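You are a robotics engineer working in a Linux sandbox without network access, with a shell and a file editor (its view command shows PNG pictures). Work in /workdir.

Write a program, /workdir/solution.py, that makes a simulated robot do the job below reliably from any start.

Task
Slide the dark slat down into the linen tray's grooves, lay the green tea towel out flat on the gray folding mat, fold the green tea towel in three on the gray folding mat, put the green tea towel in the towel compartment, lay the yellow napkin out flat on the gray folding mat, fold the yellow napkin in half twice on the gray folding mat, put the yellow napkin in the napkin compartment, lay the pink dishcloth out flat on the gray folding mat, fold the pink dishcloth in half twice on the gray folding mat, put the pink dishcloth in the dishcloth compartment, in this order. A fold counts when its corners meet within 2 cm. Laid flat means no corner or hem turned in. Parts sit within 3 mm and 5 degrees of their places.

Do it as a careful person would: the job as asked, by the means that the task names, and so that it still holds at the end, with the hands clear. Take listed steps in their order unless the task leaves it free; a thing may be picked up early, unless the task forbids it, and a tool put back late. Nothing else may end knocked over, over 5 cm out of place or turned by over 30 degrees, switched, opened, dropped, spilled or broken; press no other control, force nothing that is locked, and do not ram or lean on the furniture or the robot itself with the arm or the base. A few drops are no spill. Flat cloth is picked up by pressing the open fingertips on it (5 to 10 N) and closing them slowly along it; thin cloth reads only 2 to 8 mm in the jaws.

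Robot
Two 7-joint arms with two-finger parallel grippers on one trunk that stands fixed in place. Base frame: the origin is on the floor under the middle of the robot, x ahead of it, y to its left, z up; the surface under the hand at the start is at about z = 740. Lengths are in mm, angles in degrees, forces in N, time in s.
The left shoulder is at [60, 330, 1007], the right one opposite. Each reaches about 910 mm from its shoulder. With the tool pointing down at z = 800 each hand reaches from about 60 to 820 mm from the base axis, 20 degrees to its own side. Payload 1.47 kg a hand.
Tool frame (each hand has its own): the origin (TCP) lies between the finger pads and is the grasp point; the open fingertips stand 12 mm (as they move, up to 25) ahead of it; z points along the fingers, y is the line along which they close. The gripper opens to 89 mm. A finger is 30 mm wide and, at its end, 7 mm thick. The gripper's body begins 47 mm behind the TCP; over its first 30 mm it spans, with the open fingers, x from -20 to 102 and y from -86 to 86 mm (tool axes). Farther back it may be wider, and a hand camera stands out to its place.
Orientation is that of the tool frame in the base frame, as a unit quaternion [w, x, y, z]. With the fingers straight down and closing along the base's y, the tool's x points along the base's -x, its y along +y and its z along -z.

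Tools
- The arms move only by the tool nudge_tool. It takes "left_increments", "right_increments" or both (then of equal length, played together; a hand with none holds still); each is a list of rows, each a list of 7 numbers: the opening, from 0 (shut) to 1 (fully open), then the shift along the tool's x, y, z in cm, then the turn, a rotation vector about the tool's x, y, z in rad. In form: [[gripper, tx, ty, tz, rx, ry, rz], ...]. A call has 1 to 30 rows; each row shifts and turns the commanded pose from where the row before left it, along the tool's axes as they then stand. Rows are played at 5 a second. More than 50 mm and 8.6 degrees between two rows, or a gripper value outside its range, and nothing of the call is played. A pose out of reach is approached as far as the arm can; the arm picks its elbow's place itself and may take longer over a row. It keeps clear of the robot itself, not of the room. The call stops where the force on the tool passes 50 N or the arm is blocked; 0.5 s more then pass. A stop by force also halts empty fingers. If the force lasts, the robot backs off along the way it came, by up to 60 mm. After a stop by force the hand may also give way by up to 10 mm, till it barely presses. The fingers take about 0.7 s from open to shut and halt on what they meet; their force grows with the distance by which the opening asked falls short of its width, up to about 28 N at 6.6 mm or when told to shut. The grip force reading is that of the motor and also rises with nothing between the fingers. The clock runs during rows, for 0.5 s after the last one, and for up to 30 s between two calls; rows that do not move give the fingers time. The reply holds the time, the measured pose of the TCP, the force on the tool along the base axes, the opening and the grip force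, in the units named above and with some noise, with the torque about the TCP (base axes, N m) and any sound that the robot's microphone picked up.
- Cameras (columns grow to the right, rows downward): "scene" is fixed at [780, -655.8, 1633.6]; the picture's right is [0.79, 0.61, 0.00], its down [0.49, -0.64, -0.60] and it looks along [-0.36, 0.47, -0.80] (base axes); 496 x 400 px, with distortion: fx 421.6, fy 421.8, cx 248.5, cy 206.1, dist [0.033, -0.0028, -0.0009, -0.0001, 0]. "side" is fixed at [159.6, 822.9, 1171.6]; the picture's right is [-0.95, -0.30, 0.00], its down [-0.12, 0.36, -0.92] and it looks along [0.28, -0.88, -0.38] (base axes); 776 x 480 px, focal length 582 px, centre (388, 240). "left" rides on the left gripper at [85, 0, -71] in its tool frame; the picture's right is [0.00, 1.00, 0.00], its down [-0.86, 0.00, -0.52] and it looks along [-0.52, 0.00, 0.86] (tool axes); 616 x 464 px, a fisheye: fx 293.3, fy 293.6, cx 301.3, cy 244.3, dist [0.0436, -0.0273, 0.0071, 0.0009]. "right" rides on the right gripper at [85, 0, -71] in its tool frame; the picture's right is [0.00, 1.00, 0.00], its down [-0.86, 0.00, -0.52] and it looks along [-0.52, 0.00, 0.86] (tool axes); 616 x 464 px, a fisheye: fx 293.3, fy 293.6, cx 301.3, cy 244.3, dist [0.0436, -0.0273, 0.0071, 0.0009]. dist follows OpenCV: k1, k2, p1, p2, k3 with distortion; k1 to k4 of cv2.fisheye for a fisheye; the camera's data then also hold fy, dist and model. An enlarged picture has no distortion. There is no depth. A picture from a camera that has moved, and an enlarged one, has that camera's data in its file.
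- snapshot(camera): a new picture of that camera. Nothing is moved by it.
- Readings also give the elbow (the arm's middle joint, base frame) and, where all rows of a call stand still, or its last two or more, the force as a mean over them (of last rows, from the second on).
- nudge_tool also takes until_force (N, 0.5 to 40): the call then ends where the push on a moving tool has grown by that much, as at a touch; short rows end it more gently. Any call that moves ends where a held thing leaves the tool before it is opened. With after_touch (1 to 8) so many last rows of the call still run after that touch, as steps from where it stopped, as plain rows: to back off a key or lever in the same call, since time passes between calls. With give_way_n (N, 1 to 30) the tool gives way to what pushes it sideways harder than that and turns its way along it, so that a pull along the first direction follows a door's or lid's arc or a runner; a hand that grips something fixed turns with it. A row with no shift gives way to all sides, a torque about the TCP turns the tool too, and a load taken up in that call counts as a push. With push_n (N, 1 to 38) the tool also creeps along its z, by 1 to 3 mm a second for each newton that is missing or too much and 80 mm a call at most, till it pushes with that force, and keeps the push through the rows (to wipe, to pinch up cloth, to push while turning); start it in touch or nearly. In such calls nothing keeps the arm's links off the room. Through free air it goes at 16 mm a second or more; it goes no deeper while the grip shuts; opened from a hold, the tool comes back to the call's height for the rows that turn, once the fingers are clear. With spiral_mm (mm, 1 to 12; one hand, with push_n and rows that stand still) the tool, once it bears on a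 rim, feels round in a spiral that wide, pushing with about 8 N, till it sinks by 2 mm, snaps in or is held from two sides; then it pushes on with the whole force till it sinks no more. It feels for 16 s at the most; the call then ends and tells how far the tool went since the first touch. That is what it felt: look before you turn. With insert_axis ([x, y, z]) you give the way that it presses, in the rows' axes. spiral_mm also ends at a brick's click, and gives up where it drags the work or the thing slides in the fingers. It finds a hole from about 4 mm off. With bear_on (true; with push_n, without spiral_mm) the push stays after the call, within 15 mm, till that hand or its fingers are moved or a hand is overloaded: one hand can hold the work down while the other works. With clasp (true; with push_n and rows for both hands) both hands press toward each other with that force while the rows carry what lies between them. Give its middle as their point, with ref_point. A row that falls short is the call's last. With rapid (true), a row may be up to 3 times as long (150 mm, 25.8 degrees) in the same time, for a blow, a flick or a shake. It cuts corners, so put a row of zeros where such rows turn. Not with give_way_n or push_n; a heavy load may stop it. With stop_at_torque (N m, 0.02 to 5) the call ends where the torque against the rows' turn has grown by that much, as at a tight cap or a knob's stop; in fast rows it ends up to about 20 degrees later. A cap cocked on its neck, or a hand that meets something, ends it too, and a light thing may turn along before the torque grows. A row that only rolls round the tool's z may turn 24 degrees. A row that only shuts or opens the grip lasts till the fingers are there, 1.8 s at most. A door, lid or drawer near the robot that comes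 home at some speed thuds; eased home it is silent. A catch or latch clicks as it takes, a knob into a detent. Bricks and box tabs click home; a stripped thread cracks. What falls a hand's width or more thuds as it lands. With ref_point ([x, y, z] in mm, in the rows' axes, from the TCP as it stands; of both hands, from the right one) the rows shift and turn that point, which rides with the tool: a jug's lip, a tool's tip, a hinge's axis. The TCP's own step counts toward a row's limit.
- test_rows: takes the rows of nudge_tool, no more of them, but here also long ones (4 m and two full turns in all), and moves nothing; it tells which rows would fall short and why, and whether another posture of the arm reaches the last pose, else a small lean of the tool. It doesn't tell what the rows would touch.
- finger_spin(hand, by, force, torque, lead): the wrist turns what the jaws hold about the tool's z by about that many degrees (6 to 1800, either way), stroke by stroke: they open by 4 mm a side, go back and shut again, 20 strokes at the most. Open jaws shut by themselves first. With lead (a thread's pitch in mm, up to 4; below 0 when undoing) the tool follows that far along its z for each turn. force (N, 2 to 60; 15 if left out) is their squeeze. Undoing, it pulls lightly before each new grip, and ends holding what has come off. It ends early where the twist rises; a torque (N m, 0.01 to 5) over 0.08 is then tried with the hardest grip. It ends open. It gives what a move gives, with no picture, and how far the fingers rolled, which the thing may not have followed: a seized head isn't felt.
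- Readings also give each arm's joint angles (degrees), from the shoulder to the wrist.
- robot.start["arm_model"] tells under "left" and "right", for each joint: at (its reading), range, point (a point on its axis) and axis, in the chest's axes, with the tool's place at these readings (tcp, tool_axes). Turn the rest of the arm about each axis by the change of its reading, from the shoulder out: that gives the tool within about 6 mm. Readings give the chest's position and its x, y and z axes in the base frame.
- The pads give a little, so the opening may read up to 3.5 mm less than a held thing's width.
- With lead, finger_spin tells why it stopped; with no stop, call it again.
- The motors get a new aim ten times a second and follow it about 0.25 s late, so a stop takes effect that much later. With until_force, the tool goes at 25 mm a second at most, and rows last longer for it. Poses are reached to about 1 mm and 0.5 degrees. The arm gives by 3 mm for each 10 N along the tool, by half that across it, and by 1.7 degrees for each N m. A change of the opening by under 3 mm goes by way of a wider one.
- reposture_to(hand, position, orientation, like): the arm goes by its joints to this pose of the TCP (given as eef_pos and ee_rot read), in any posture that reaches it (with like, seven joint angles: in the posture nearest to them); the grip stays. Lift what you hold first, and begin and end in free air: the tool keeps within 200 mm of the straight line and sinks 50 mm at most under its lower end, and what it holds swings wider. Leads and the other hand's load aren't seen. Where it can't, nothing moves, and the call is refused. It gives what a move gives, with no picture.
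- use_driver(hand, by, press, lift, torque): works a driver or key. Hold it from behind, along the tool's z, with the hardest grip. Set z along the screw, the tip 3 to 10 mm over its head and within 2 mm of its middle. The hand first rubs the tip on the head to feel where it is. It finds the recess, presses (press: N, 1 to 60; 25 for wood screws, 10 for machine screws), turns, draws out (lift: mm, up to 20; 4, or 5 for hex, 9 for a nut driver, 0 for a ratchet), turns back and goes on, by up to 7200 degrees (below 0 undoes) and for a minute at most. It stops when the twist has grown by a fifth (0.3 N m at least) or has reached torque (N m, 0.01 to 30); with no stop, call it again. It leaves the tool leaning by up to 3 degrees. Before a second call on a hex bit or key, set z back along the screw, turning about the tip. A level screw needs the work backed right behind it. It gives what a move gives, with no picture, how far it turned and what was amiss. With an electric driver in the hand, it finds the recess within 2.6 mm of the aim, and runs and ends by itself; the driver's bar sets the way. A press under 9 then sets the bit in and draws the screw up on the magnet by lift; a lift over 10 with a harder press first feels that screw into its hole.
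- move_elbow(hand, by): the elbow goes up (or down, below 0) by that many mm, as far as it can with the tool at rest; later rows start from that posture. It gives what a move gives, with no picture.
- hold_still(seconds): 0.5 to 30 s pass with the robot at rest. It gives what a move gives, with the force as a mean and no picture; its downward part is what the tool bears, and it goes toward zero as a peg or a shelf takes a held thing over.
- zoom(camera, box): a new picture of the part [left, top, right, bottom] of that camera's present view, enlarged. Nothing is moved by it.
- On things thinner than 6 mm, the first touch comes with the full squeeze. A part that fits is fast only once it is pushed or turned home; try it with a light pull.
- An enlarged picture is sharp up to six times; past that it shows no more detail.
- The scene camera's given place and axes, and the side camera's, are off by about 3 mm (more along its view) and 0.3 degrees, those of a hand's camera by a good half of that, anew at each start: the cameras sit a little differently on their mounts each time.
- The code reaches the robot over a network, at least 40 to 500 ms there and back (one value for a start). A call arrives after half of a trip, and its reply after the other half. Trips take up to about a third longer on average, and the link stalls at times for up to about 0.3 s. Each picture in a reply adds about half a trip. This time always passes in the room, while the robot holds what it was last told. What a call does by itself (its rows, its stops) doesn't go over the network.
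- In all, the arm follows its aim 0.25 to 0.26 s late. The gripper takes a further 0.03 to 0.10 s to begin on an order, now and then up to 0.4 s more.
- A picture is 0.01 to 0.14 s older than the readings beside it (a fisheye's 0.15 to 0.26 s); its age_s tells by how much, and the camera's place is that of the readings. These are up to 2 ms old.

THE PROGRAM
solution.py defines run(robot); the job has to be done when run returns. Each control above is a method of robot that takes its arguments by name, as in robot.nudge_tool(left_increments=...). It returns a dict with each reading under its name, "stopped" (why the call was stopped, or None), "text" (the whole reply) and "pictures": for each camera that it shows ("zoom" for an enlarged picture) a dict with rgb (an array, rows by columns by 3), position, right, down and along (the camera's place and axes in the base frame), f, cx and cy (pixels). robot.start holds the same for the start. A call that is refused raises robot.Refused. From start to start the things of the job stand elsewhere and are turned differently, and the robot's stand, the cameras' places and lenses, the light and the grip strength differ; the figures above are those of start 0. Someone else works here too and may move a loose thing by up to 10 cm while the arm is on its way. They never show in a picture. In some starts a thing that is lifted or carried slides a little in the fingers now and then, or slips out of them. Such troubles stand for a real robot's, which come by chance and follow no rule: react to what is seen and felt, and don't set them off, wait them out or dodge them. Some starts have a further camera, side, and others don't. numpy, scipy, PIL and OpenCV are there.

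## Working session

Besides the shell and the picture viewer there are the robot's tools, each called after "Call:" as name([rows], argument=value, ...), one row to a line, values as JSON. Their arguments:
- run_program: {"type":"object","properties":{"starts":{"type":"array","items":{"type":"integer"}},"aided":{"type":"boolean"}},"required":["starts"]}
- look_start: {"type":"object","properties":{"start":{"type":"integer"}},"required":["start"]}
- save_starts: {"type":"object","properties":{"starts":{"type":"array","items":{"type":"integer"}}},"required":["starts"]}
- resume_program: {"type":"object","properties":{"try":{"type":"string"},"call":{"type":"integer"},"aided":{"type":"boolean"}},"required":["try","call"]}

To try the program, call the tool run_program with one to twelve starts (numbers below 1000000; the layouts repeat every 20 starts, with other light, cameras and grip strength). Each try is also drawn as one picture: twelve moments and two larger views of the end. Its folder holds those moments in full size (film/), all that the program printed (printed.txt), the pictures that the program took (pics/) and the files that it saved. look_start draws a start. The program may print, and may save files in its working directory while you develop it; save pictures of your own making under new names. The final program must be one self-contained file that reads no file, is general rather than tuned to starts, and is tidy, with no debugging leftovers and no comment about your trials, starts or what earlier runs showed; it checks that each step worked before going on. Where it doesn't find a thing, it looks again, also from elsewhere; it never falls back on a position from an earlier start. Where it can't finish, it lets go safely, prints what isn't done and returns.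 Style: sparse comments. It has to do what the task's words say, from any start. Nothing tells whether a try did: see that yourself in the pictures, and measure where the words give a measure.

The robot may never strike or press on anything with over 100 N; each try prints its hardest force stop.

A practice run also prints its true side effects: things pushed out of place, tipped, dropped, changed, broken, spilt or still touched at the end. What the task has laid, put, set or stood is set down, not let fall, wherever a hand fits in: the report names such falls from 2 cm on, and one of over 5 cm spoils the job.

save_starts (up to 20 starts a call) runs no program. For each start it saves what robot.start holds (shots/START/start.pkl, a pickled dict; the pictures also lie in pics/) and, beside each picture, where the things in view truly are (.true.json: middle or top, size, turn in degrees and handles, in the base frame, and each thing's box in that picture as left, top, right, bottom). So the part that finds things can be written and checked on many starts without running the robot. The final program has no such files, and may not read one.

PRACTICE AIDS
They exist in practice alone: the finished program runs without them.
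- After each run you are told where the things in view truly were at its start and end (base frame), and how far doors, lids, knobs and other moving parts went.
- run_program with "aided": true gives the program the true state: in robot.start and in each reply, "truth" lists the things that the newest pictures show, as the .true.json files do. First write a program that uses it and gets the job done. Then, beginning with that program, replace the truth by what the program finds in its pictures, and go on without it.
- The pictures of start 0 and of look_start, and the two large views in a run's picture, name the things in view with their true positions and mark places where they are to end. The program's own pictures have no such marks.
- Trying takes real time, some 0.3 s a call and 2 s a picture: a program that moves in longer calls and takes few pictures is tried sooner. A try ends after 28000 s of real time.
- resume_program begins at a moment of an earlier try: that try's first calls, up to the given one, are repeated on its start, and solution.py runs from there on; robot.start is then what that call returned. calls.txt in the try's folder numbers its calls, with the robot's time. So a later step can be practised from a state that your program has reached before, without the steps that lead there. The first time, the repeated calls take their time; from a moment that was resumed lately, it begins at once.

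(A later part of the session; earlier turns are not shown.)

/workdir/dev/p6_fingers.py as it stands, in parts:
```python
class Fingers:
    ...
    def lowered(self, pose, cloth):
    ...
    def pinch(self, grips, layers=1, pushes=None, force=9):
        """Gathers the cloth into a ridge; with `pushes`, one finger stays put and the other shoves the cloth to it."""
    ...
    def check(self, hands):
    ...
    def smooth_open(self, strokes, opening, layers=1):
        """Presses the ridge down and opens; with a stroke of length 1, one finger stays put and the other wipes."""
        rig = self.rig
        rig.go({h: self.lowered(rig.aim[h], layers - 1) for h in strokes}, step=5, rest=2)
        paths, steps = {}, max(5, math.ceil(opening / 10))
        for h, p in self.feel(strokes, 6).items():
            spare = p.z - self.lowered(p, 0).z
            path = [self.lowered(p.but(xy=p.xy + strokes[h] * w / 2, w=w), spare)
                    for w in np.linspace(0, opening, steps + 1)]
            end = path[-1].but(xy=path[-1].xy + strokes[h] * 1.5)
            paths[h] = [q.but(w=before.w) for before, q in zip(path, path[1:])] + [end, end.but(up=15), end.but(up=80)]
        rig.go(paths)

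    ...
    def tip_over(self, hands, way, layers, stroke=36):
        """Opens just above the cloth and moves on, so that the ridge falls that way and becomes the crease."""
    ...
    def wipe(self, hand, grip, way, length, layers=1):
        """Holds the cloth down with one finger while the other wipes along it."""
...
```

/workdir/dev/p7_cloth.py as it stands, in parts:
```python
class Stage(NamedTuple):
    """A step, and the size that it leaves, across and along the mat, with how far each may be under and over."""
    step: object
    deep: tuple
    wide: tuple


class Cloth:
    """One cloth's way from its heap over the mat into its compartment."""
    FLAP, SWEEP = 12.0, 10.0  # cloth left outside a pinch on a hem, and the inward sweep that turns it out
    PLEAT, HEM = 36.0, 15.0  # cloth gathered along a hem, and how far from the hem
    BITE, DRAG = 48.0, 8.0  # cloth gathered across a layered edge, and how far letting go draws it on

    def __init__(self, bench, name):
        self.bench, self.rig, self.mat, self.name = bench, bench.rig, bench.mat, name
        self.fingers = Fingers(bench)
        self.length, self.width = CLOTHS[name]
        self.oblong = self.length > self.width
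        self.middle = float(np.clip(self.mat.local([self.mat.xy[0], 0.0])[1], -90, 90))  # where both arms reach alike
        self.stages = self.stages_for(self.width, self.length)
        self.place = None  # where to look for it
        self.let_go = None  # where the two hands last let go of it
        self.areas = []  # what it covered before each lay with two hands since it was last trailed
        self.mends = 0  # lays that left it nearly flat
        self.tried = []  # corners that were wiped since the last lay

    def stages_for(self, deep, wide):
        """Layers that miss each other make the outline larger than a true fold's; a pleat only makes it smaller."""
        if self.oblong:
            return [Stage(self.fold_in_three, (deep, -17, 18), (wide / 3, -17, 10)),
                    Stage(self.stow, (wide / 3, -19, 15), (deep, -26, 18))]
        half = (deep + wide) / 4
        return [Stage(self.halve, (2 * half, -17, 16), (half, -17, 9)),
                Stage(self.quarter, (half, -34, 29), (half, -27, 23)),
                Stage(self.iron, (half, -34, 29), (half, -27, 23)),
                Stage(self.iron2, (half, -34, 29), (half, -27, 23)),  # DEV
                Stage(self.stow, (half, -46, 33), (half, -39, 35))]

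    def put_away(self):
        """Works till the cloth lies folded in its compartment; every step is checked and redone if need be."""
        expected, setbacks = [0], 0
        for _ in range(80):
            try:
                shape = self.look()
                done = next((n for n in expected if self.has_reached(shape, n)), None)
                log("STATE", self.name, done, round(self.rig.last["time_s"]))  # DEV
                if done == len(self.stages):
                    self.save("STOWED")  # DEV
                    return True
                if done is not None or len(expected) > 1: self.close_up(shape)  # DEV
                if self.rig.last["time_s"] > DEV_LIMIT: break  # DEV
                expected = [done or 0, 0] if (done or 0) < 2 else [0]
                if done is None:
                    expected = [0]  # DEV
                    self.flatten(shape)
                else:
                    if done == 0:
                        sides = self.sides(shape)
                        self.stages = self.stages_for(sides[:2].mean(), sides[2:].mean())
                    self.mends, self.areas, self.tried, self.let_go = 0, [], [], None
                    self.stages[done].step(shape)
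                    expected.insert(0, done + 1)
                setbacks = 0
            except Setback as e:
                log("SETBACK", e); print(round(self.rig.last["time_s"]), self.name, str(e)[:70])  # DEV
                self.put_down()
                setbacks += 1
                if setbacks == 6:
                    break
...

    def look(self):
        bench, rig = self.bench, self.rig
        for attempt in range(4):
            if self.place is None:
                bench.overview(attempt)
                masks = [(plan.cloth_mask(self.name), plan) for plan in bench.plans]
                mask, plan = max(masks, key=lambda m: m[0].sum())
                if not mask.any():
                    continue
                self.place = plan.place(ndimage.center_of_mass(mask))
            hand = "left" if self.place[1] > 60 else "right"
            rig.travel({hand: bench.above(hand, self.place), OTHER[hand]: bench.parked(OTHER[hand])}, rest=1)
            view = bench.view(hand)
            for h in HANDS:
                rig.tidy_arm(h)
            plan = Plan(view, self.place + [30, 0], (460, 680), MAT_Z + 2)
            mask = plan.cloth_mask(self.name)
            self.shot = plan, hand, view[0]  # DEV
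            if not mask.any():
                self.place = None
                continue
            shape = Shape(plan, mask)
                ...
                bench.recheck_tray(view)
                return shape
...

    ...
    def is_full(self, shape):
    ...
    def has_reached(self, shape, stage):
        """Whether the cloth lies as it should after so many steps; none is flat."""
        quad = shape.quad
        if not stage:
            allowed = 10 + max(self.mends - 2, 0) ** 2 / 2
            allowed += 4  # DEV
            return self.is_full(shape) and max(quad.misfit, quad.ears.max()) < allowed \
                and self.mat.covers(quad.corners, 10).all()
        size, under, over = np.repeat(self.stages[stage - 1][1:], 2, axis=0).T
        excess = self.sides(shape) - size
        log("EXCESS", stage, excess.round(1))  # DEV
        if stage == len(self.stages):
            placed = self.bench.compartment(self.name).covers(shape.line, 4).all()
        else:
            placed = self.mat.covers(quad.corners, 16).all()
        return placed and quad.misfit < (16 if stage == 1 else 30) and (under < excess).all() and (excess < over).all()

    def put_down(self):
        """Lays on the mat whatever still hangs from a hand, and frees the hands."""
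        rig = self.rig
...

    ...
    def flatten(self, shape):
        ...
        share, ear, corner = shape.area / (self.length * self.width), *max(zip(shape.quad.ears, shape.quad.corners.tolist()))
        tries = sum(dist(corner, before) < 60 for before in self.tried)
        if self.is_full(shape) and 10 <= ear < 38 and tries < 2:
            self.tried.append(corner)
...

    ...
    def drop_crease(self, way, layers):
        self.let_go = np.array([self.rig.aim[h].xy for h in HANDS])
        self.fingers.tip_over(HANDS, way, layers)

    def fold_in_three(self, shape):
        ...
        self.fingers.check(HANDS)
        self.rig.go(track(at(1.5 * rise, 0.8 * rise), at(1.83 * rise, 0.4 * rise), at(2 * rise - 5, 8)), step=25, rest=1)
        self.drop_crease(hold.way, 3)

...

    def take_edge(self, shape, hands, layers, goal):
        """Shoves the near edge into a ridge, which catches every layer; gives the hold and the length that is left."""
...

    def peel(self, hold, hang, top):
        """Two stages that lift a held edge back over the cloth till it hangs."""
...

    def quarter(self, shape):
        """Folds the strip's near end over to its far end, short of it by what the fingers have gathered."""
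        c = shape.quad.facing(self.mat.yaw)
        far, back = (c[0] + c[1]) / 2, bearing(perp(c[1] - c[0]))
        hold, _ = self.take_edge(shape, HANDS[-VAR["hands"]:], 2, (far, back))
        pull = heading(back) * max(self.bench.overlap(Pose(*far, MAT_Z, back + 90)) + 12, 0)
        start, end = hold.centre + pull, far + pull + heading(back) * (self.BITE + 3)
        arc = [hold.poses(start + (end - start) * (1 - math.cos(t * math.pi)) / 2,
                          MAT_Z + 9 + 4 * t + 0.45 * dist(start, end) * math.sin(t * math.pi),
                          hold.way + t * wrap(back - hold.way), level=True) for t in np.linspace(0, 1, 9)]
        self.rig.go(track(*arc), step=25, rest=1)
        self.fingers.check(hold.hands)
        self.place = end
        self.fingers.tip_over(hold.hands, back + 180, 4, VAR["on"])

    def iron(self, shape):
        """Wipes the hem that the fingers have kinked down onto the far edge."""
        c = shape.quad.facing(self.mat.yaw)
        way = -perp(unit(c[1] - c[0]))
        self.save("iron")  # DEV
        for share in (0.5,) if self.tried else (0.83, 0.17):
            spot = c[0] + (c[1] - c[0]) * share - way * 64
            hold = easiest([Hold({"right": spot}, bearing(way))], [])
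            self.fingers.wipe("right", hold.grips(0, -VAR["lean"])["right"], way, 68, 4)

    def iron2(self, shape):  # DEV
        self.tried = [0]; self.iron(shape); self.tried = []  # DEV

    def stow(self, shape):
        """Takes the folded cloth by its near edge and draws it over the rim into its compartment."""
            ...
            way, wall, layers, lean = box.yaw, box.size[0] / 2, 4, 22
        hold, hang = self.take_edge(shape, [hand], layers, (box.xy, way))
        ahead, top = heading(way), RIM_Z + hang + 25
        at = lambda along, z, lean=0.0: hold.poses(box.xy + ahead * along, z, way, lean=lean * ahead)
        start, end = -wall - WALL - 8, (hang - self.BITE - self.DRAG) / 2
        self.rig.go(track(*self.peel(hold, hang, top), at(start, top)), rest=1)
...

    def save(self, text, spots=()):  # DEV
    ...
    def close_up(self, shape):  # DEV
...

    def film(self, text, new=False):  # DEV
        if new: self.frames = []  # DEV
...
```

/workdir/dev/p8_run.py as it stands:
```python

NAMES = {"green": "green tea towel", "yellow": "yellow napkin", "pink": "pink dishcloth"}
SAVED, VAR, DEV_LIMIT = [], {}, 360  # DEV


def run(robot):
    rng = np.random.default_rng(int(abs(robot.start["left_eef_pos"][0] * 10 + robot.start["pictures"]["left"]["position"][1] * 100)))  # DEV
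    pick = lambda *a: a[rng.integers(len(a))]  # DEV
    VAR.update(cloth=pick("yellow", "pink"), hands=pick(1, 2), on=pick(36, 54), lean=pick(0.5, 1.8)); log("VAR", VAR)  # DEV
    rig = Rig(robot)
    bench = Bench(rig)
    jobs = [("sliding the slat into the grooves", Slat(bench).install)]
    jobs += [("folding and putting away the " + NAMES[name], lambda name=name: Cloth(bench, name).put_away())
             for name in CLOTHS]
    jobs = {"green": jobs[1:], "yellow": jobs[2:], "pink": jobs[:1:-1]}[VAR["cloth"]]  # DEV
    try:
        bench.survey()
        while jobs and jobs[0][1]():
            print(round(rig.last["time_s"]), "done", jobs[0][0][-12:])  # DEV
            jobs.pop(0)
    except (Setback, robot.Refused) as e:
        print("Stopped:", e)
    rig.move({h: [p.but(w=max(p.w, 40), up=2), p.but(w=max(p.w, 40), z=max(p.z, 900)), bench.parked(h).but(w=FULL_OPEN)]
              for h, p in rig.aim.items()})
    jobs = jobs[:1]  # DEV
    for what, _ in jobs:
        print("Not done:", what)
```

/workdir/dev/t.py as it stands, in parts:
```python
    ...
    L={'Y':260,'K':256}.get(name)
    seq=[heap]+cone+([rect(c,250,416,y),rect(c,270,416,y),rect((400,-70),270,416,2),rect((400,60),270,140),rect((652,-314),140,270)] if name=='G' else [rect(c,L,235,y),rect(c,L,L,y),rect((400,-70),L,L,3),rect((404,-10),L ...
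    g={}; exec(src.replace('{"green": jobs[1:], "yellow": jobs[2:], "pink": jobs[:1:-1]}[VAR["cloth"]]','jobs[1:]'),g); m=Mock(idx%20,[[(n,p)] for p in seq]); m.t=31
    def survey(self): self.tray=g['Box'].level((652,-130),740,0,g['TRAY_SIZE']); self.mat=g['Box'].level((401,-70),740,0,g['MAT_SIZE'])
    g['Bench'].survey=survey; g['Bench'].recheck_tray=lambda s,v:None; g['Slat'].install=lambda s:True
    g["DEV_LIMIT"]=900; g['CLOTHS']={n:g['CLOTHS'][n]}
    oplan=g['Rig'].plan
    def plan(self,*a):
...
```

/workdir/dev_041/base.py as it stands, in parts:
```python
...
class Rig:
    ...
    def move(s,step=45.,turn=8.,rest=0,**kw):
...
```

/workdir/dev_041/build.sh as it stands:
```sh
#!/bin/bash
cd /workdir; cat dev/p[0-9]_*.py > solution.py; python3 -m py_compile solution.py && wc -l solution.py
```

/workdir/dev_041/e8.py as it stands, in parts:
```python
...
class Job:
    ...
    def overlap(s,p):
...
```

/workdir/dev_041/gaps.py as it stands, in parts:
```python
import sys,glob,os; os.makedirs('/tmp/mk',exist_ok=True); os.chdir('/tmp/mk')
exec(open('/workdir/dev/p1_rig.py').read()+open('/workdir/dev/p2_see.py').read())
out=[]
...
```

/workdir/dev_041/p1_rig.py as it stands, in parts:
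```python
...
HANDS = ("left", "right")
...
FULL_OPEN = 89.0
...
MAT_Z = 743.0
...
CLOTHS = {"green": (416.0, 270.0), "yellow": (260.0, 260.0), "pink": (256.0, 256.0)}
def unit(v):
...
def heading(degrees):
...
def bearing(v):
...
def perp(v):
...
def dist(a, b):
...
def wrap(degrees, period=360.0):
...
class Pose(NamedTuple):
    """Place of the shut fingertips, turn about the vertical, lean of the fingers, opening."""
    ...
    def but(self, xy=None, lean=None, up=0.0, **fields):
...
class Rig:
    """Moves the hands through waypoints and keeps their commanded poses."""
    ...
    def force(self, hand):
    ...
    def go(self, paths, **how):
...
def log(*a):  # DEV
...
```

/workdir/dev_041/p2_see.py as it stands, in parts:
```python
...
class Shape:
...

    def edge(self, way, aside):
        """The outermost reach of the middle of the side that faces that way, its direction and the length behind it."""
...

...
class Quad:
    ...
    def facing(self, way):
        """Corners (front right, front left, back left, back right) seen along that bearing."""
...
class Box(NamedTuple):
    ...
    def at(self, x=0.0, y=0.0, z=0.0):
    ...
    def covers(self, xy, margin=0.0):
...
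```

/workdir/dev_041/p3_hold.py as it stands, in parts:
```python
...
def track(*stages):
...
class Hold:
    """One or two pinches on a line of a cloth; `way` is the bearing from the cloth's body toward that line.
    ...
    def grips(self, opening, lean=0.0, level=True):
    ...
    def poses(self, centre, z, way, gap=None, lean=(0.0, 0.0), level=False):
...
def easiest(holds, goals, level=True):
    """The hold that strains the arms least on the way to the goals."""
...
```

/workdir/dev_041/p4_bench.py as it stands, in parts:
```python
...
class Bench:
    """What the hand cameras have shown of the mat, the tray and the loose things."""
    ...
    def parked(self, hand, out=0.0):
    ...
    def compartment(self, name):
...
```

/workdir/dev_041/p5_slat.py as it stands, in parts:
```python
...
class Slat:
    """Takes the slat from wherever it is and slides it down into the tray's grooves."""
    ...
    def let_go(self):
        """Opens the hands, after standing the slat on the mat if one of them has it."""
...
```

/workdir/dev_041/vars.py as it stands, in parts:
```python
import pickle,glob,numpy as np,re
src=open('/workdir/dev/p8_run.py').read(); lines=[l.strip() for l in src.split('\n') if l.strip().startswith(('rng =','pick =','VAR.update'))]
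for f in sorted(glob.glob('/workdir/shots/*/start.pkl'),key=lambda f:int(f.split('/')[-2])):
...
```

View /tmp/o.png

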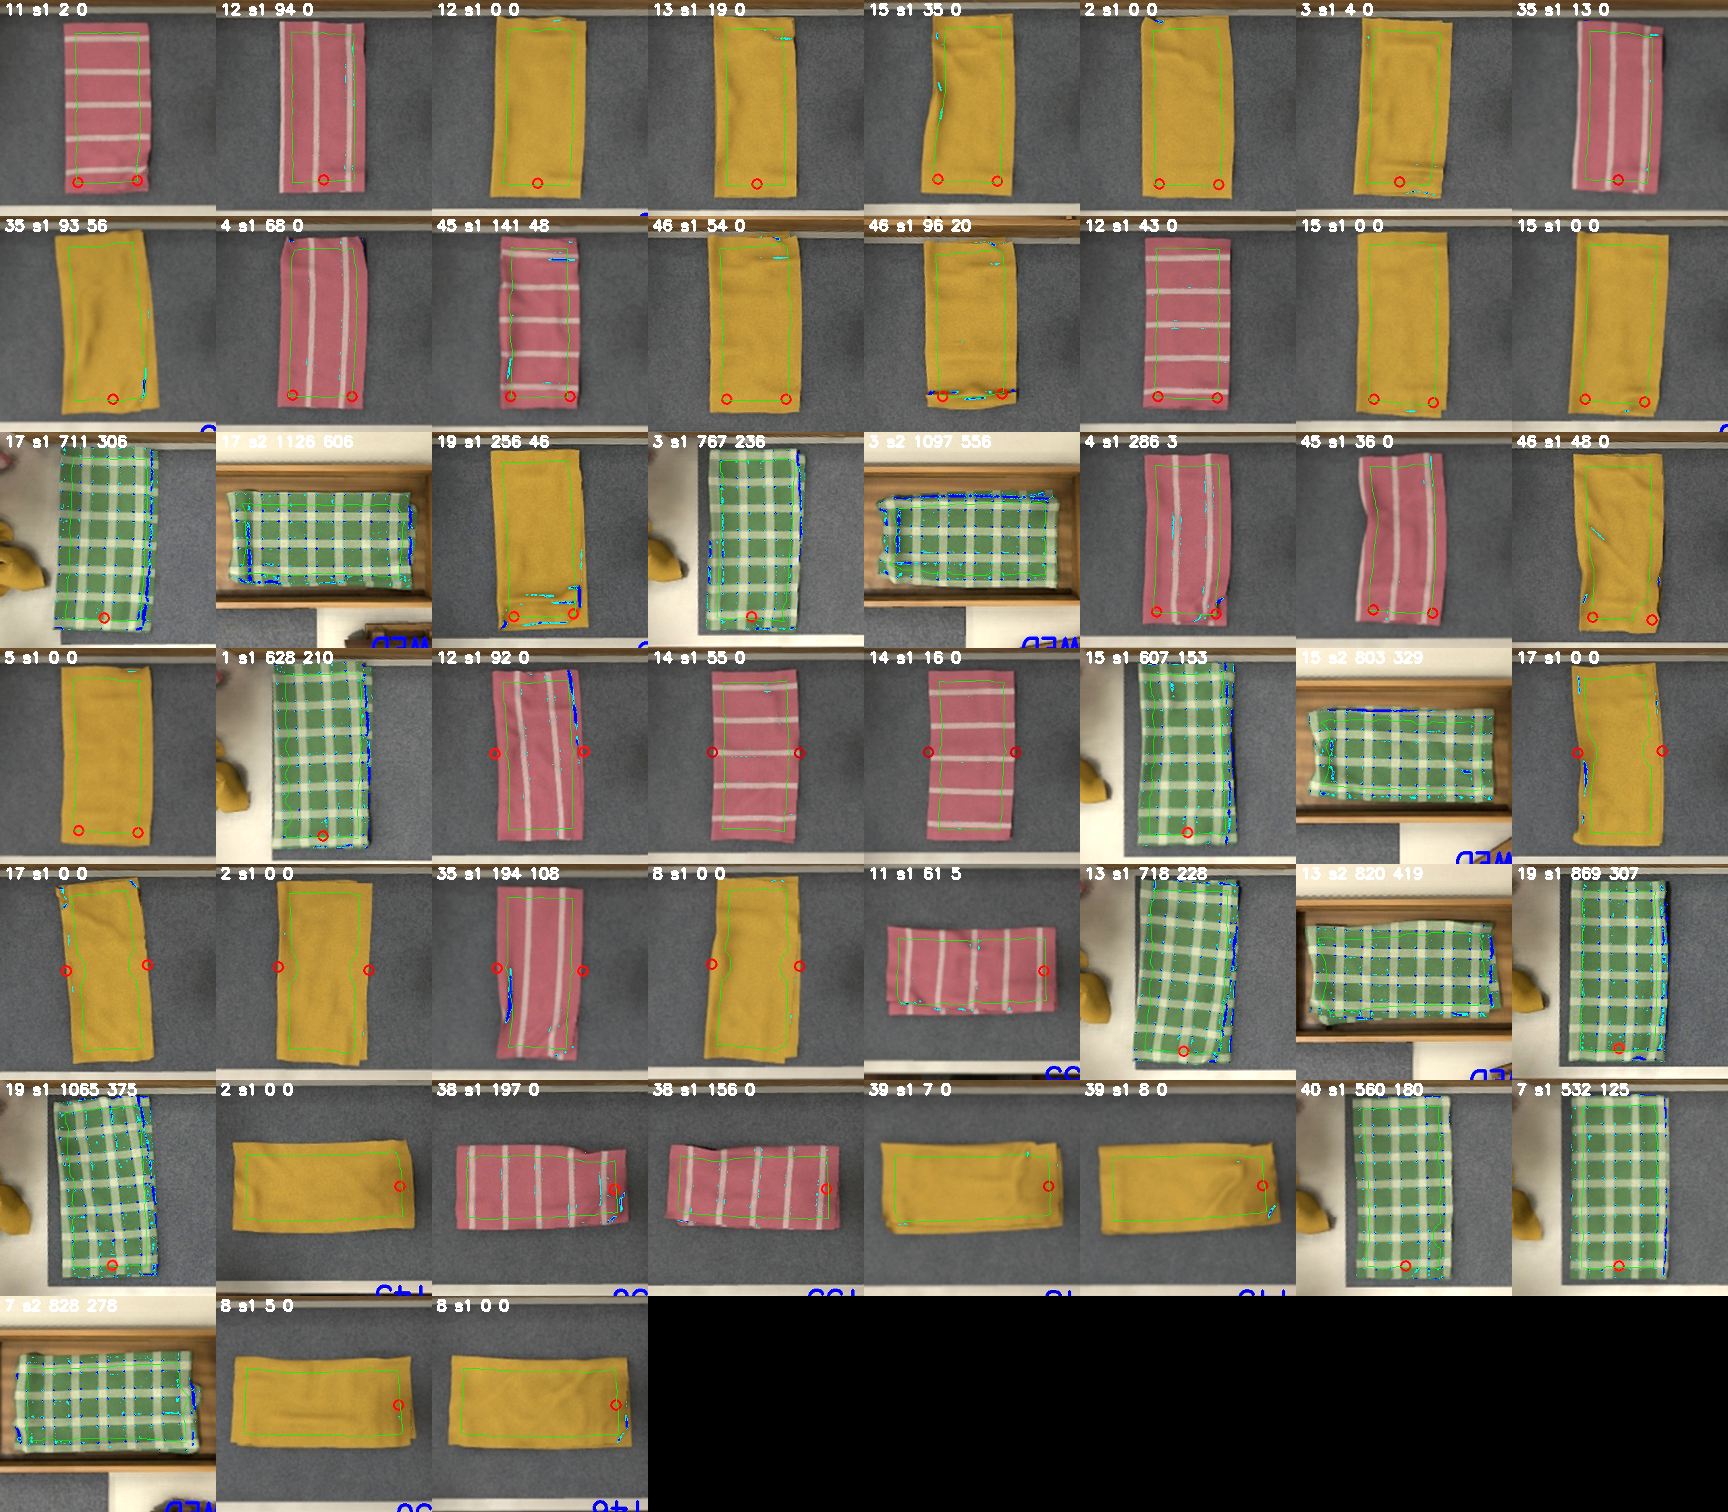

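```bash
cd /workdir && cat dev/crop2.py | head -30; for x in 041_start15 040_start17 040_start39 044_start8 040_start45 041_start13; do echo $x $(grep -h -E "^SAVE" runs/$x/log.txt | cut -d' ' -f2- | tr '\n' ','); done
```

```text
import sys,cv2,numpy as np,re
# crop2.py run cols size half s:k,k ... : crops centred on the cloth
run,cols,size,half=sys.argv[1],int(sys.argv[2]),int(sys.argv[3]),int(sys.argv[4]); ims=[]
for a in sys.argv[5:]:
    s,ks=a.split(':')
    for k in ks.split(','):
        im=cv2.imread(f'/workdir/runs/{run}_start{s}/top{int(k):02d}.jpg')
        f=im.astype(float)+4; sat=(np.abs(np.log(f[...,2]/f[...,1]))+np.abs(np.log(f[...,0]/f[...,1]))>0.35); sat[:60]=0; sat[350:]=0; sat[:,:120]=0; sat[:,590:]=0
        r,c=[int(np.median(v)) if len(v) else 200 for v in np.nonzero(sat)]
        im=np.pad(im,((300,300),(300,300),(0,0)))[r+300-half:r+300+half,c+300-half:c+300+half]
        im=np.clip(im*(200/np.percentile(im.max(2),92)),0,255).astype(np.uint8)
        im=cv2.resize(im,(size,size),interpolation=cv2.INTER_CUBIC if size>2*half else cv2.INTER_AREA); cv2.putText(im,f'{s} {k}',(5,size-8),0,0.6,(0,255,255),2); ims.append(im)
while len(ims)%cols: ims.append(ims[0]*0)
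cv2.imwrite('/tmp/o.png',np.vstack([np.hstack(ims[i:i+cols]) for i in range(0,len(ims),cols)]))
041_start15 0 drag,1 0.7 0 diag,2 1.8 179 hem,3 crease,4 0.9 0 hem,5 1.9 179 hem,6 crease,7 edge 9,8 1.4 0 hem,9 1.1 179 hem,10 1.8 0 hem,11 crease,12 edge 10,13 1.6 0 hem,14 0.7 179 hem,
040_start17 0 drag,1 2.0 0 hem,2 crease,3 1.7 0 hem,4 1.6 180 hem,5 1.6 0 hem,6 crease,7 edge 18,8 drag,9 0.9 180 hem,10 0.8 0 hem,
040_start39 0 drag,1 1.1 0 hem,2 2.0 180 hem,3 crease,4 1.6 0 hem,5 1.1 180 hem,6 1.3 0 hem,7 2.2 180 hem,8 wipe 23,9 rub 21,10 wipe 22,11 2.1 0 hem,12 wipe 16,
044_start8 0 drag,1 1.5 0 hem,2 2.0 179 hem,3 crease,4 0.9 0 hem,5 1.6 179 hem,6 drag,7 1.6 0 hem,8 1.5 179 hem,9 0.6 0 diag,10 0.5 0 diag,11 drag,12 0.6 0 diag,13 0.6 0 diag,
040_start45 0 drag,1 0.6 0 diag,2 0.9 180 hem,3 1.8 180 hem,4 1.8 0 hem,5 crease,6 1.6 0 hem,7 0.7 180 hem,8 drag,9 1.5 0 hem,
041_start13 0 drag,1 0.7 0 hem,2 1.6 180 hem,3 2.1 0 hem,4 wipe 16,5 wipe 16,6 1.8 180 hem,7 wipe 14,8 wipe 12,9 1.7 0 hem,10 1.8 180 hem,11 crease,12 0.6 0 diag,13 1.8 180 hem,14 crease,15 1.0 0 hem,16 wipe 10,17 crease,18 1.5 0 hem,19 1.4 180 hem,
```

```bash
cd /workdir && python3 dev/crop2.py 040 6 280 200 17:3,4,5 39:4,5,6 45:6,7,8 15:5,6,7 && cp /tmp/o.png /tmp/a.png && python3 dev/crop2.py 041 6 280 200 15:8,9,10,13,14,4 13:18,19,12,13,15,16 && python3 -c "
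import cv2,numpy as np; cv2.imwrite('/tmp/o.png',np.vstack([cv2.imread('/tmp/a.png'),cv2.imread('/tmp/o.png')]))"
```

```text
(no output)
```

View /tmp/o.png

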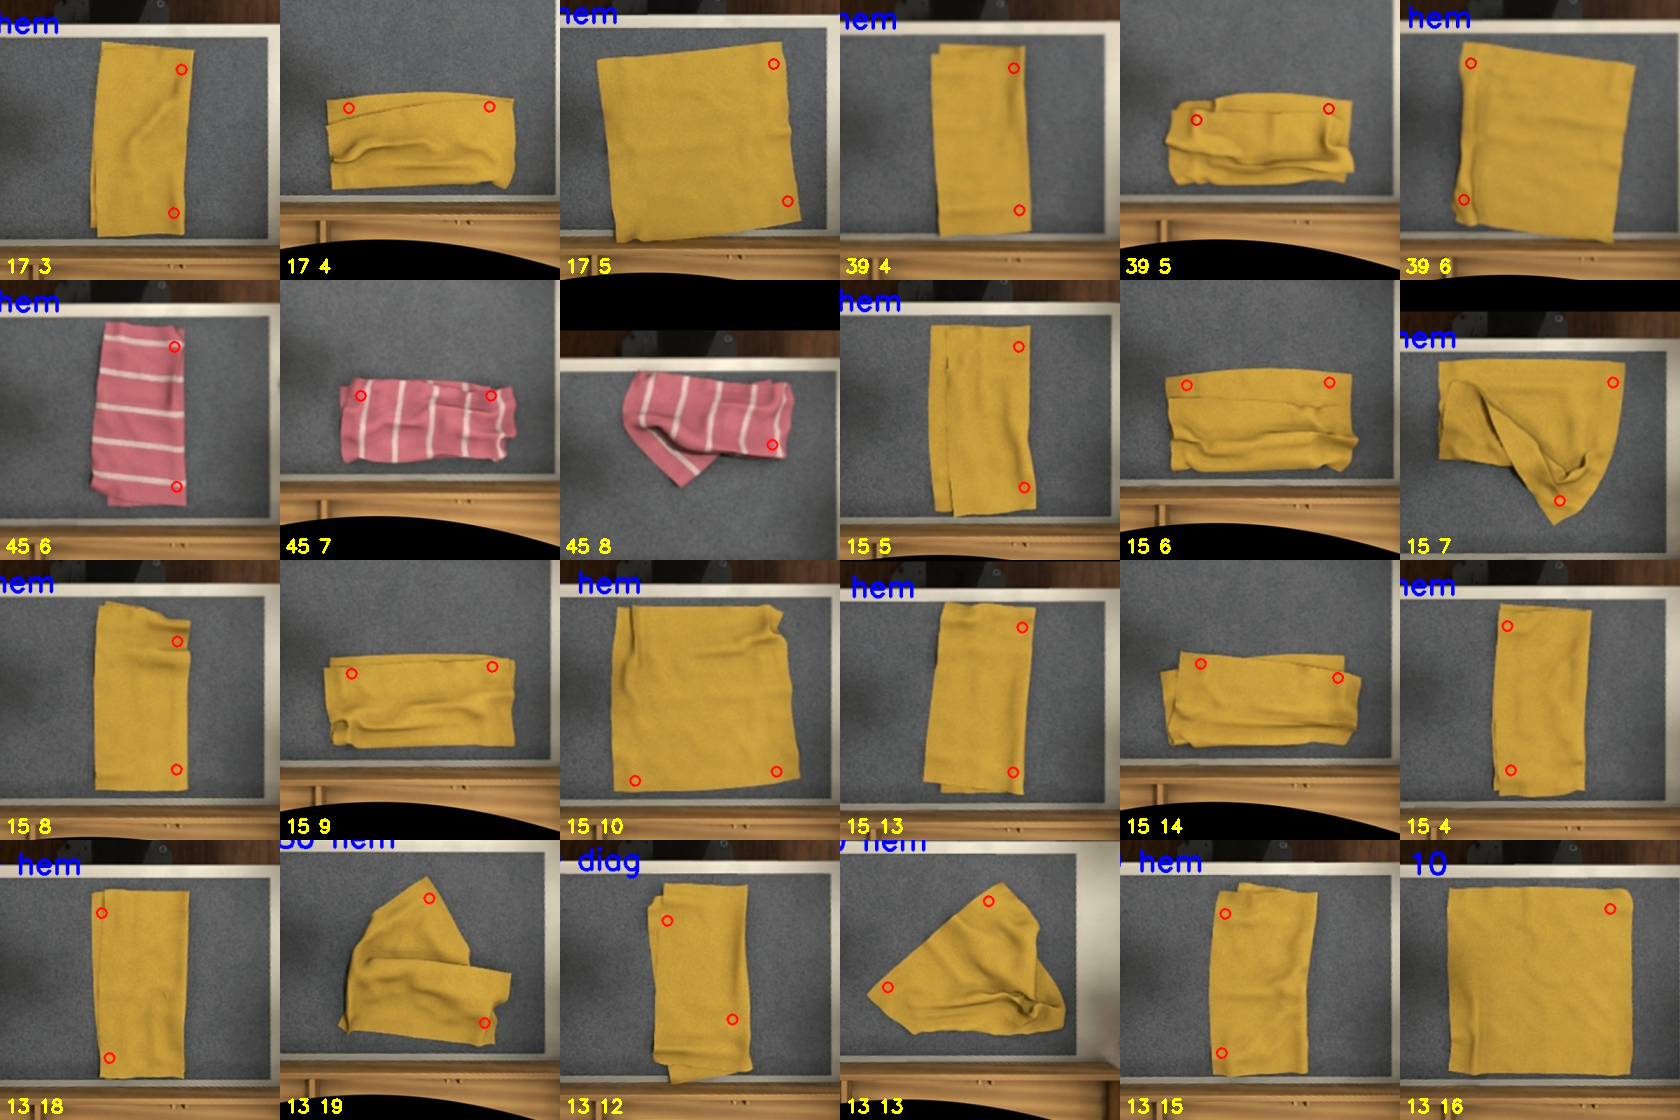

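```bash
cd /workdir && for d in runs/044_start* runs/041_start{17,3} runs/035_start15 runs/028_start{13,7}; do grep -h -E "^(LOOK|EXCESS)" $d/log.txt | awk -v d=${d##*/} '$1=="LOOK"{l=$0; next} ($2>=3 || (l ~ /green/ && $2==2)) && $2!=4 {print d, $0, substr(l, index(l,"misfit"))}'; done | cut -c1-140
```

```text
044_start11 EXCESS 3 [3.2 8.6 7.7 9.8] misfit 7.6 [7. 3. 8. 4.] [468.   1.] yaw 1
044_start11 EXCESS 5 [-6.4  3.   0.7  8.8] misfit 9.5 [9. 6. 1. 2.] [646. 136.] yaw 5
044_start12 EXCESS 3 [4.6 5.6 2.3 6.5] misfit 4.3 [4. 3. 3. 4.] [458.   7.] yaw -0
044_start12 EXCESS 5 [-1.8  2.9  0.1  2.5] misfit 3.4 [3. 2. 1. 3.] [632. 134.] yaw 3
044_start12 EXCESS 3 [12.5  2.2  6.   4.9] misfit 8.3 [4. 8. 2. 1.] [461.   2.] yaw -1
044_start13 EXCESS 3 [  1.8   2.1 -10.   -7.8] misfit 2.9 [3. 3. 3. 2.] [461.  -1.] yaw 2
044_start13 EXCESS 5 [  9.5  -4.4 -10.2  -6.5] misfit 11.9 [11.  3.  4.  4.] [636. -45.] yaw -3
044_start15 EXCESS 3 [-0.7  2.1  5.1 -0.7] misfit 5.9 [3. 5. 3. 6.] [461.  -7.] yaw -5
044_start15 EXCESS 5 [-5.4  9.1  0.6  3.4] misfit 13.3 [13.  6.  7.  5.] [629. -55.] yaw 8
044_start2 EXCESS 3 [10.7  0.1  0.8  2.8] misfit 4.9 [3. 5. 3. 3.] [464.   7.] yaw -1
044_start2 EXCESS 5 [12.  14.9 -2.4  1.3] misfit 7.8 [3. 2. 8. 6.] [638. -58.] yaw 3
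044_start3 EXCESS 3 [11.9  2.  13.1  2.8] misfit 13.1 [ 5.  7. 13.  4.] [462.   1.] yaw -9
044_start3 EXCESS 5 [1.4 9.  3.2 8.3] misfit 8.5 [5. 2. 3. 9.] [639. -45.] yaw -0
044_start35 EXCESS 3 [7.2 5.  9.8 7. ] misfit 9.4 [4. 3. 9. 3.] [460.   3.] yaw 2
044_start35 EXCESS 5 [-3.5  0.   1.   3.9] misfit 6.5 [7. 3. 4. 4.] [648. 128.] yaw 8
044_start4 EXCESS 3 [11.9  2.   7.8  4.1] misfit 8.5 [3. 8. 2. 5.] [462.   1.] yaw -5
044_start4 EXCESS 5 [-4.6 11.   1.   8.6] misfit 15.7 [16.  8.  0.  6.] [631. 128.] yaw 7
044_start45 EXCESS 3 [20.2 -0.4  3.2  8.4] misfit 7.5 [7. 8. 0. 5.] [462.   0.] yaw -0
044_start45 EXCESS 5 [ 74.7   4.6 -29.8  32.2] misfit 12.3 [12. 10.  4.  3.] [621. 127.] yaw 8
044_start46 EXCESS 3 [12.9 11.4 11.8  6.2] misfit 18.8 [ 5.  3.  4. 19.] [484.   0.] yaw 1
044_start46 EXCESS 5 [ 5.8 23.   5.8  8.8] misfit 14.4 [ 5. 14.  3.  5.] [642. -47.] yaw 9
041_start17 EXCESS 2 [ 2.  -0.1  4.6 -1.9] misfit 10.1 [ 1. 10.  2.  8.] [ 649. -329.] yaw -3
041_start3 EXCESS 2 [10.8 -6.8 -2.  -1.6] misfit 9.3 [9. 4. 7. 6.] [ 650. -323.] yaw -2
035_start15 EXCESS stow [-1.7  0.2  3.   0.2] misfit 9.0 [4. 0. 9. 6.] [ 646. -323.] yaw 0
028_start13 EXCESS stow [12.4  5.5  5.3  4. ] misfit 10.9 [ 8. 11.  5.  2.] [ 650. -304.] yaw 3
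028_start7 EXCESS stow [ 7.  12.3 -9.5  1.5] misfit 8.6 [5. 2. 5. 5.] [ 651. -314.] yaw 6
```

```bash
cd /workdir && cp -r dev dev_044 && python3 - <<'E'
import re
def sub(path, old, new, n=1):
    s=open(path).read(); assert s.count(old)==n, (path, old[:50], s.count(old)); open(path,'w').write(s.replace(old,new))
p='dev/p7_cloth.py'
sub(p,'''    step: object
    deep: tuple
    wide: tuple
''','''    step: object
    deep: tuple
    wide: tuple
    smooth: bool = False  # whether the top must show no hem or kink far inside the outline
''')
sub(p,'''    BITE, DRAG = 48.0, 8.0  # cloth gathered across a layered edge, and how far letting go draws it on
''','''    BITE = 48.0  # cloth gathered across a layered edge
''')
sub(p,'''        self.tried = []  # corners that were wiped since the last lay
''','''        self.tried = []  # corners that were wiped since the last lay
        self.misses = [0] * 4  # how often each stage was turned down
''')
s=open(p).read()
a=s.index('        if self.oblong:\n            return [Stage(self.fold_in_three'); b=s.index('    def look(self):')
s=s[:a]+'''        if self.oblong:
            return [Stage(self.fold_in_three, (deep, -12, 17), (wide / 3, -14, 12)),
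                    Stage(self.stow, (wide / 3, -17, 15), (deep, -22, 17))]
        half = (deep + wide) / 4
        return [Stage(self.halve, (2 * half, -9, 14), (half, -13, 9)),
                Stage(self.quarter, (half, -10, 12), (half, -14, 11), True),
                Stage(self.stow, (half, -15, 12), (half, -15, 12), True)]

    def put_away(self):
        """Works till the cloth lies folded in its compartment; every step is checked and redone if need be."""
        expected, setbacks = 0, 0
        for _ in range(90):
            try:
                shape = self.look()
                done = next((n for n in (expected, 0) if self.has_reached(shape, n)), None)
                log("STATE", self.name, done, round(self.rig.last["time_s"]))  # DEV
                if done == len(self.stages):
                    self.save("STOWED")  # DEV
                    return True
                if expected: self.close_up(shape)  # DEV
                if self.rig.last["time_s"] > DEV_LIMIT: break  # DEV
                self.misses[expected] += done != expected
                expected = done or 0
                if done is None:
                    self.flatten(shape)
                else:
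                    if done == 0:
                        sides = self.sides(shape)
                        self.stages = self.stages_for(sides[:2].mean(), sides[2:].mean())
                    self.mends, self.areas, self.tried, self.let_go = 0, [], [], None
                    self.stages[done].step(shape)
                    expected += 1
                setbacks = 0
            except Setback as e:
                log("SETBACK", e); print(round(self.rig.last["time_s"]), self.name, str(e)[:70])  # DEV
                self.put_down()
                setbacks += 1
                if setbacks == 6:
                    break
        return False

    def keep_stowed(self):
        """Looks whether the cloth is still in its compartment, and puts it away again if it is not."""
        box = self.bench.compartment(self.name)
        self.place = box.xy
        return box.covers(self.look().line, 8).all() or self.put_away()

'''+s[b:]
a=s.index('        if not stage:\n            allowed'); b=s.index('    def put_down(self):')
s=s[:a]+'''        if not stage:
            allowed = 10 + max(self.mends - 5, 0) ** 2 / 2
            return self.is_full(shape) and max(quad.misfit, quad.ears.max()) < allowed \\
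                and self.mat.covers(quad.corners, 10).all()
        goal, slack = self.stages[stage - 1], min(self.misses[stage], 4)
        size, under, over = np.repeat([goal.deep, goal.wide], 2, axis=0).T
        excess = self.sides(shape) - size
        log("EXCESS", stage, excess.round(1), "seams", shape.seams(19), shape.seams(22), "slack", slack)  # DEV
        if stage == len(self.stages):
            placed = self.bench.compartment(self.name).covers(shape.line, 4).all()
        else:
            placed = self.mat.covers(quad.corners, 16).all()
        return placed and quad.misfit < 15 + slack and (under - slack < excess).all() and (excess < over + slack).all() \\
            and not (goal.smooth and shape.seams(19 + slack) > 70)

'''+s[b:]
a=s.index('    def take_edge('); b=s.index('    def peel(')
s=s[:a]+'''    def take_edge(self, shape, hand, layers, goal):
        """Shoves the near edge into a ridge, which catches every layer; gives the hold and the length that is left."""
        edge, out, length = shape.edge(self.mat.yaw + 180, 16)
        room = min(self.mat.room(edge + perp(out) * aside, out) for aside in (15, -15))
        opening = self.BITE + float(np.clip(room - 9, -8, 5))
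        hold = easiest([Hold({hand: edge - out * (self.BITE - opening / 2)}, bearing(out))], [goal])
        self.save("edge %.0f" % room, hold.spots.values())  # DEV
        self.fingers.pinch(hold.grips(opening, 2.0 + layers), layers, {hand: -out})
        hold.centre = edge - out * self.BITE
        return hold, length - self.BITE

'''+s[b:]
a=s.index('    def quarter('); b=s.index('    def stow(')
s=s[:a]+'''    def quarter(self, shape):
        """Folds the strip's near end over to its far end; the upper half, which stowing draws back, is left long."""
        c = shape.quad.facing(self.mat.yaw)
        far, back = (c[0] + c[1]) / 2, bearing(perp(c[1] - c[0]))
        hold, _ = self.take_edge(shape, "right", 2, (far, back))
        pull = heading(back) * max(self.bench.overlap(Pose(*far, MAT_Z, back + 90)) + 12, 0)
        start, end = hold.centre + pull, far + pull + heading(back) * (self.BITE - 6)
        arc = [hold.poses(start + (end - start) * (1 - math.cos(t * math.pi)) / 2,
                          MAT_Z + 9 + 4 * t + 0.45 * dist(start, end) * math.sin(t * math.pi),
                          hold.way + t * wrap(back - hold.way), level=True) for t in np.linspace(0, 1, 9)]
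        self.rig.go(track(*arc), step=25, rest=1)
        self.fingers.check(hold.hands)
        self.place = end
        self.fingers.tip_over(hold.hands, back + 180, 4, 44)
        self.iron(self.look())

    def iron(self, shape):
        """Wipes the hem that the fingers have kinked down onto the far edge."""
        c = shape.quad.facing(self.mat.yaw)
        way = -perp(unit(c[1] - c[0]))
        self.close_up(shape); self.save("iron")  # DEV
        for share in (0.83, 0.17):
            spot = c[0] + (c[1] - c[0]) * share - way * 64
            if self.mat.covers(spot):
                hold = easiest([Hold({"right": spot}, bearing(way))], [])
                self.fingers.wipe("right", hold.grips(0, -1.5)["right"], way, 68, 4)

'''+s[b:]
a=s.index('    def film(self')
s=s[:a].rstrip('\n')+'\n'
open(p,'w').write(s)
sub(p,'self.take_edge(shape, [hand], layers, (box.xy, way))','self.take_edge(shape, hand, layers, (box.xy, way))')
sub(p,'(hang - self.BITE - self.DRAG) / 2','(hang - self.BITE) / 2 + 6')
sub(p,'''        tries = sum(dist(corner, before) < 60 for before in self.tried)
        if self.is_full(shape) and 10 <= ear < 38 and tries < 2:''','''        if self.is_full(shape) and 10 <= ear < 38 and all(dist(corner, before) > 60 for before in self.tried):''')
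sub(p,'at(2 * rise - 5, 8)','at(2 * rise - 1, 8)')
sub(p,'''        self.let_go = np.array([self.rig.aim[h].xy for h in HANDS])
        self.fingers.tip_over(HANDS, way, layers)''','''        self.let_go = np.array([self.rig.aim[h].xy for h in HANDS])
        self.place = self.let_go.mean(0) - heading(way) * 45
        self.fingers.tip_over(HANDS, way, layers)''')
sub('dev/p2_see.py','''    def edge(self, way, aside):''','''    def seams(self, depth):
        """The area of thin dark lines, such as hems and kinks cast, that lie that deep inside the outline."""
        level = np.log(cv2.GaussianBlur(self.plan.rgb[..., 0], (0, 0), 0.6) + 4)
        dark = cv2.morphologyEx(level, cv2.MORPH_BLACKHAT, cv2.getStructuringElement(cv2.MORPH_ELLIPSE, (7, 7))) > 0.1
        return (dark & (ndimage.distance_transform_edt(self.mask) * self.plan.res > depth)).sum() * self.plan.res ** 2

    def edge(self, way, aside):''')
sub('dev/p6_fingers.py','''        rig.go({h: self.lowered(rig.aim[h], layers - 1) for h in strokes}, step=5, rest=2)
''','''        rig.go({h: rig.aim[h] if rig.force(h)[2] > 2.5 else self.lowered(rig.aim[h], layers - 1) for h in strokes},
               step=5, rest=2)
''')
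open('dev/p8_run.py','w').write('''

NAMES = {"green": "green tea towel", "yellow": "yellow napkin", "pink": "pink dishcloth"}
SAVED, VAR, DEV_LIMIT = [], {}, 2500  # DEV


def run(robot):
    rig = Rig(robot)
    bench = Bench(rig)
    jobs = [("sliding the slat into the grooves", Slat(bench).install)]
    jobs += [("folding and putting away the " + NAMES[name], lambda name=name: Cloth(bench, name).put_away())
             for name in CLOTHS]
    jobs += [("the last look at the tray", lambda: all(Cloth(bench, name).keep_stowed() for name in ("green", "yellow")))]
    try:
        bench.survey()
        while jobs and jobs[0][1]():
            print(round(rig.last["time_s"]), "done", jobs[0][0][-12:])  # DEV
            jobs.pop(0)
    except (Setback, robot.Refused) as e:
        print("Stopped:", e)
    rig.move({h: [p.but(w=max(p.w, 40), up=2), p.but(w=max(p.w, 40), z=max(p.z, 900)), bench.parked(h).but(w=FULL_OPEN)]
              for h, p in rig.aim.items()})
    for what, _ in jobs:
        print("Not done:", what)
''')
E
sed -i 's/rect((454,-10),130,130,y),rect((454,-10),130,130,y),rect((454,-10),130,130,y)/rect((454,-10),130,130,y),rect((454,-10),130,130,y)/; s/g\["DEV_LIMIT"\]=900;/g["DEV_LIMIT"]=900; g["Cloth"].keep_stowed=lambda s:True;/' dev/t.py; bash dev/build.sh; python3 dev/t.py 0 9 2>&1 | cut -c1-260
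```

```text
1779 solution.py
Traceback (most recent call last):
  File "<string>", line 1768, in <lambda>
  File "<string>", line 1768, in <genexpr>
  File "<string>", line 1315, in __init__
KeyError: 'yellow'
Traceback (most recent call last):
  File "<string>", line 1768, in <lambda>
  File "<string>", line 1768, in <genexpr>
  File "<string>", line 1315, in __init__
KeyError: 'green'
Traceback (most recent call last):
  File "<string>", line 1768, in <lambda>
  File "<string>", line 1768, in <genexpr>
  File "<string>", line 1315, in __init__
KeyError: 'green'
Traceback (most recent call last):
  File "<string>", line 1768, in <lambda>
  File "<string>", line 1768, in <genexpr>
  File "<string>", line 1315, in __init__
KeyError: 'yellow'
Traceback (most recent call last):
  File "<string>", line 1768, in <lambda>
  File "<string>", line 1768, in <genexpr>
  File "<string>", line 1315, in __init__
KeyError: 'green'
Traceback (most recent call last):
  File "<string>", line 1768, in <lambda>
  File "<string>", line 1768, in <genexpr>
  File "<string>", line 1315, in __init__
KeyError: 'green'
Traceback (most recent call last):
  File "<string>", line 1768, in <lambda>
  File "<string>", line 1768, in <genexpr>
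  File "<string>", line 1315, in __init__
KeyError: 'yellow'
Traceback (most recent call last):
  File "<string>", line 1768, in <lambda>
  File "<string>", line 1768, in <genexpr>
  File "<string>", line 1315, in __init__
KeyError: 'green'
Traceback (most recent call last):
  File "<string>", line 1768, in <lambda>
  File "<string>", line 1768, in <genexpr>
  File "<string>", line 1315, in __init__
KeyError: 'green'
0 done  the grooves
163 done en tea towel
== 0 green 163 6 7 ['drag', 'drag', '2.2 0 hem', 'crease', 'crease', 'edge 8', 'STOWED']
0 done  the grooves
187 done ellow napkin
== 1 yellow 187 8 9 ['drag', '0.7 180 hem', '2.0 0 hem', 'crease', 'crease', 'edge 16', 'iron', 'edge 131', 'STOWED']
0 done  the grooves
193 done nk dishcloth
== 2 pink 193 8 9 ['drag', '2.0 0 hem', '2.0 0 hem', 'crease', 'crease', 'edge 18', 'iron', 'edge 131', 'STOWED']
0 done  the grooves
164 done en tea towel
== 3 green 164 6 7 ['drag', '0.5 0 diag', '2.2 0 hem', '2.1 180 hem', 'crease', 'edge 8', 'STOWED']
0 done  the grooves
186 done ellow napkin
== 4 yellow 186 8 9 ['drag', '1.9 180 hem', '1.9 0 hem', 'crease', 'crease', 'edge 16', 'iron', 'edge 131', 'STOWED']
0 done  the grooves
191 done nk dishcloth
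== 5 pink 191 8 9 ['drag', '0.6 180 hem', '1.9 0 hem', 'crease', 'crease', 'edge 17', 'iron', 'edge 130', 'STOWED']
0 done  the grooves
242 done en tea towel
== 6 green 242 9 10 ['drag', 'drag', 'drag', 'drag', 'drag', '2.2 0 hem', '2.1 180 hem', 'crease', 'edge 8', 'STOWED']
0 done  the grooves
252 done ellow napkin
== 7 yellow 252 11 12 ['drag', '0.7 180 hem', '0.6 180 hem', 'drag', 'drag', '2.0 0 hem', 'crease', 'crease', 'edge 16', 'iron', 'edge 132', 'STOWED']
0 done  the grooves
267 done nk dishcloth
== 8 pink 267 11 12 ['drag', '2.0 0 hem', 'drag', 'drag', 'drag', '2.0 0 hem', '2.2 0 hem', 'crease', 'edge 18', 'iron', 'edge 130', 'STOWED']
```

```bash
cd /workdir && python3 - <<'E'
def sub(path, old, new, n=1):
    s=open(path).read(); assert s.count(old)==n, (path, old[:50], s.count(old)); open(path,'w').write(s.replace(old,new))
p='dev/p7_cloth.py'
sub(p,'expected, setbacks = 0, 0','expected, setbacks = [0], 0')
sub(p,'for n in (expected, 0) if','for n in expected if')
sub(p,'if expected: self.close_up(shape)','if expected[0]: self.close_up(shape)')
sub(p,'''                self.misses[expected] += done != expected
                expected = done or 0
''','''                self.misses[expected[0]] += done != expected[0]
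                expected = [0] if done is None else sorted({done + 1, done, 0}, reverse=True)
''')
sub(p,'''                    self.stages[done].step(shape)
                    expected += 1
''','''                    self.stages[done].step(shape)
''')
sub('dev/p8_run.py','for name in ("green", "yellow")))]','for name in [*CLOTHS][:-1]))]')
E
python3 dev/crop2.py 044 8 215 200 38:1,2,3,4,5,6,7,8,9,10,11,12,13,14 8:4,5,6,7,8,9,10,11,12,13 && cp /tmp/o.png /tmp/a.png && python3 dev/crop2.py 041 8 215 200 46:1,2,3,4,5,6,7,8,9,10,11,12 12:1,2,3,4,5,6,7,8,9,10 45:1,2,3,4,5,6,7,14,15,16 && python3 -c "
import cv2,numpy as np; cv2.imwrite('/tmp/o.png',np.vstack([cv2.imread('/tmp/a.png'),cv2.imread('/tmp/o.png')]))"; for x in 044_start38 044_start8 041_start46 041_start12 041_start45; do echo $x $(grep -h -E "^SAVE" runs/$x/log.txt | cut -d' ' -f2- | tr '\n' ','); done
```

```text
044_start38 0 drag,1 0.7 180 hem,2 1.5 0 hem,3 0.4 0 diag,4 1.1 0 hem,5 0.5 0 diag,6 drag,7 0.6 0 diag,8 0.7 0 diag,9 0.8 180 hem,10 drag,11 drag,12 0.5 0 diag,13 drag,14 0.5 0 diag,
044_start8 0 drag,1 1.5 0 hem,2 2.0 179 hem,3 crease,4 0.9 0 hem,5 1.6 179 hem,6 drag,7 1.6 0 hem,8 1.5 179 hem,9 0.6 0 diag,10 0.5 0 diag,11 drag,12 0.6 0 diag,13 0.6 0 diag,
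041_start46 0 drag,1 0.7 0 diag,2 1.1 180 hem,3 drag,4 0.6 0 diag,5 0.6 0 diag,6 0.6 0 diag,7 1.5 180 hem,8 drag,9 0.7 0 diag,10 0.5 180 hem,11 1.6 0 hem,12 1.1 180 hem,13 1.2 0 hem,14 crease,15 edge 17,16 drag,
041_start12 0 drag,1 0.6 0 diag,2 drag,3 0.7 0 diag,4 1.4 180 hem,5 drag,6 0.6 0 diag,7 1.5 180 hem,8 0.7 0 diag,9 2.1 180 hem,10 wipe 11,11 crease,12 edge 21,13 drag,14 1.6 180 hem,15 1.4 0 hem,16 1.4 0 hem,
041_start45 0 drag,1 1.1 0 hem,2 0.8 180 hem,3 0.6 180 hem,4 0.4 180 hem,5 drag,6 1.2 180 hem,7 1.6 0 hem,8 crease,9 edge 22,10 drag,11 drag,12 drag,13 0.7 180 hem,14 0.5 0 hem,15 0.6 0 diag,[ WARN:0@1.080] global loadsave.cpp:275 findDecoder imread_('/workdir/runs/041_start45/top16.jpg'): can't open/read file: check file path/integrity
Traceback (most recent call last):
  File "/workdir/dev/crop2.py", line 8, in <module>
    f=im.astype(float)+4; sat=(np.abs(np.log(f[...,2]/f[...,1]))+np.abs(np.log(f[...,0]/f[...,1]))>0.35); sat[:60]=0; sat[350:]=0; sat[:,:120]=0; sat[:,590:]=0
      ^^^^^^^^^
AttributeError: 'NoneType' object has no attribute 'astype'
```

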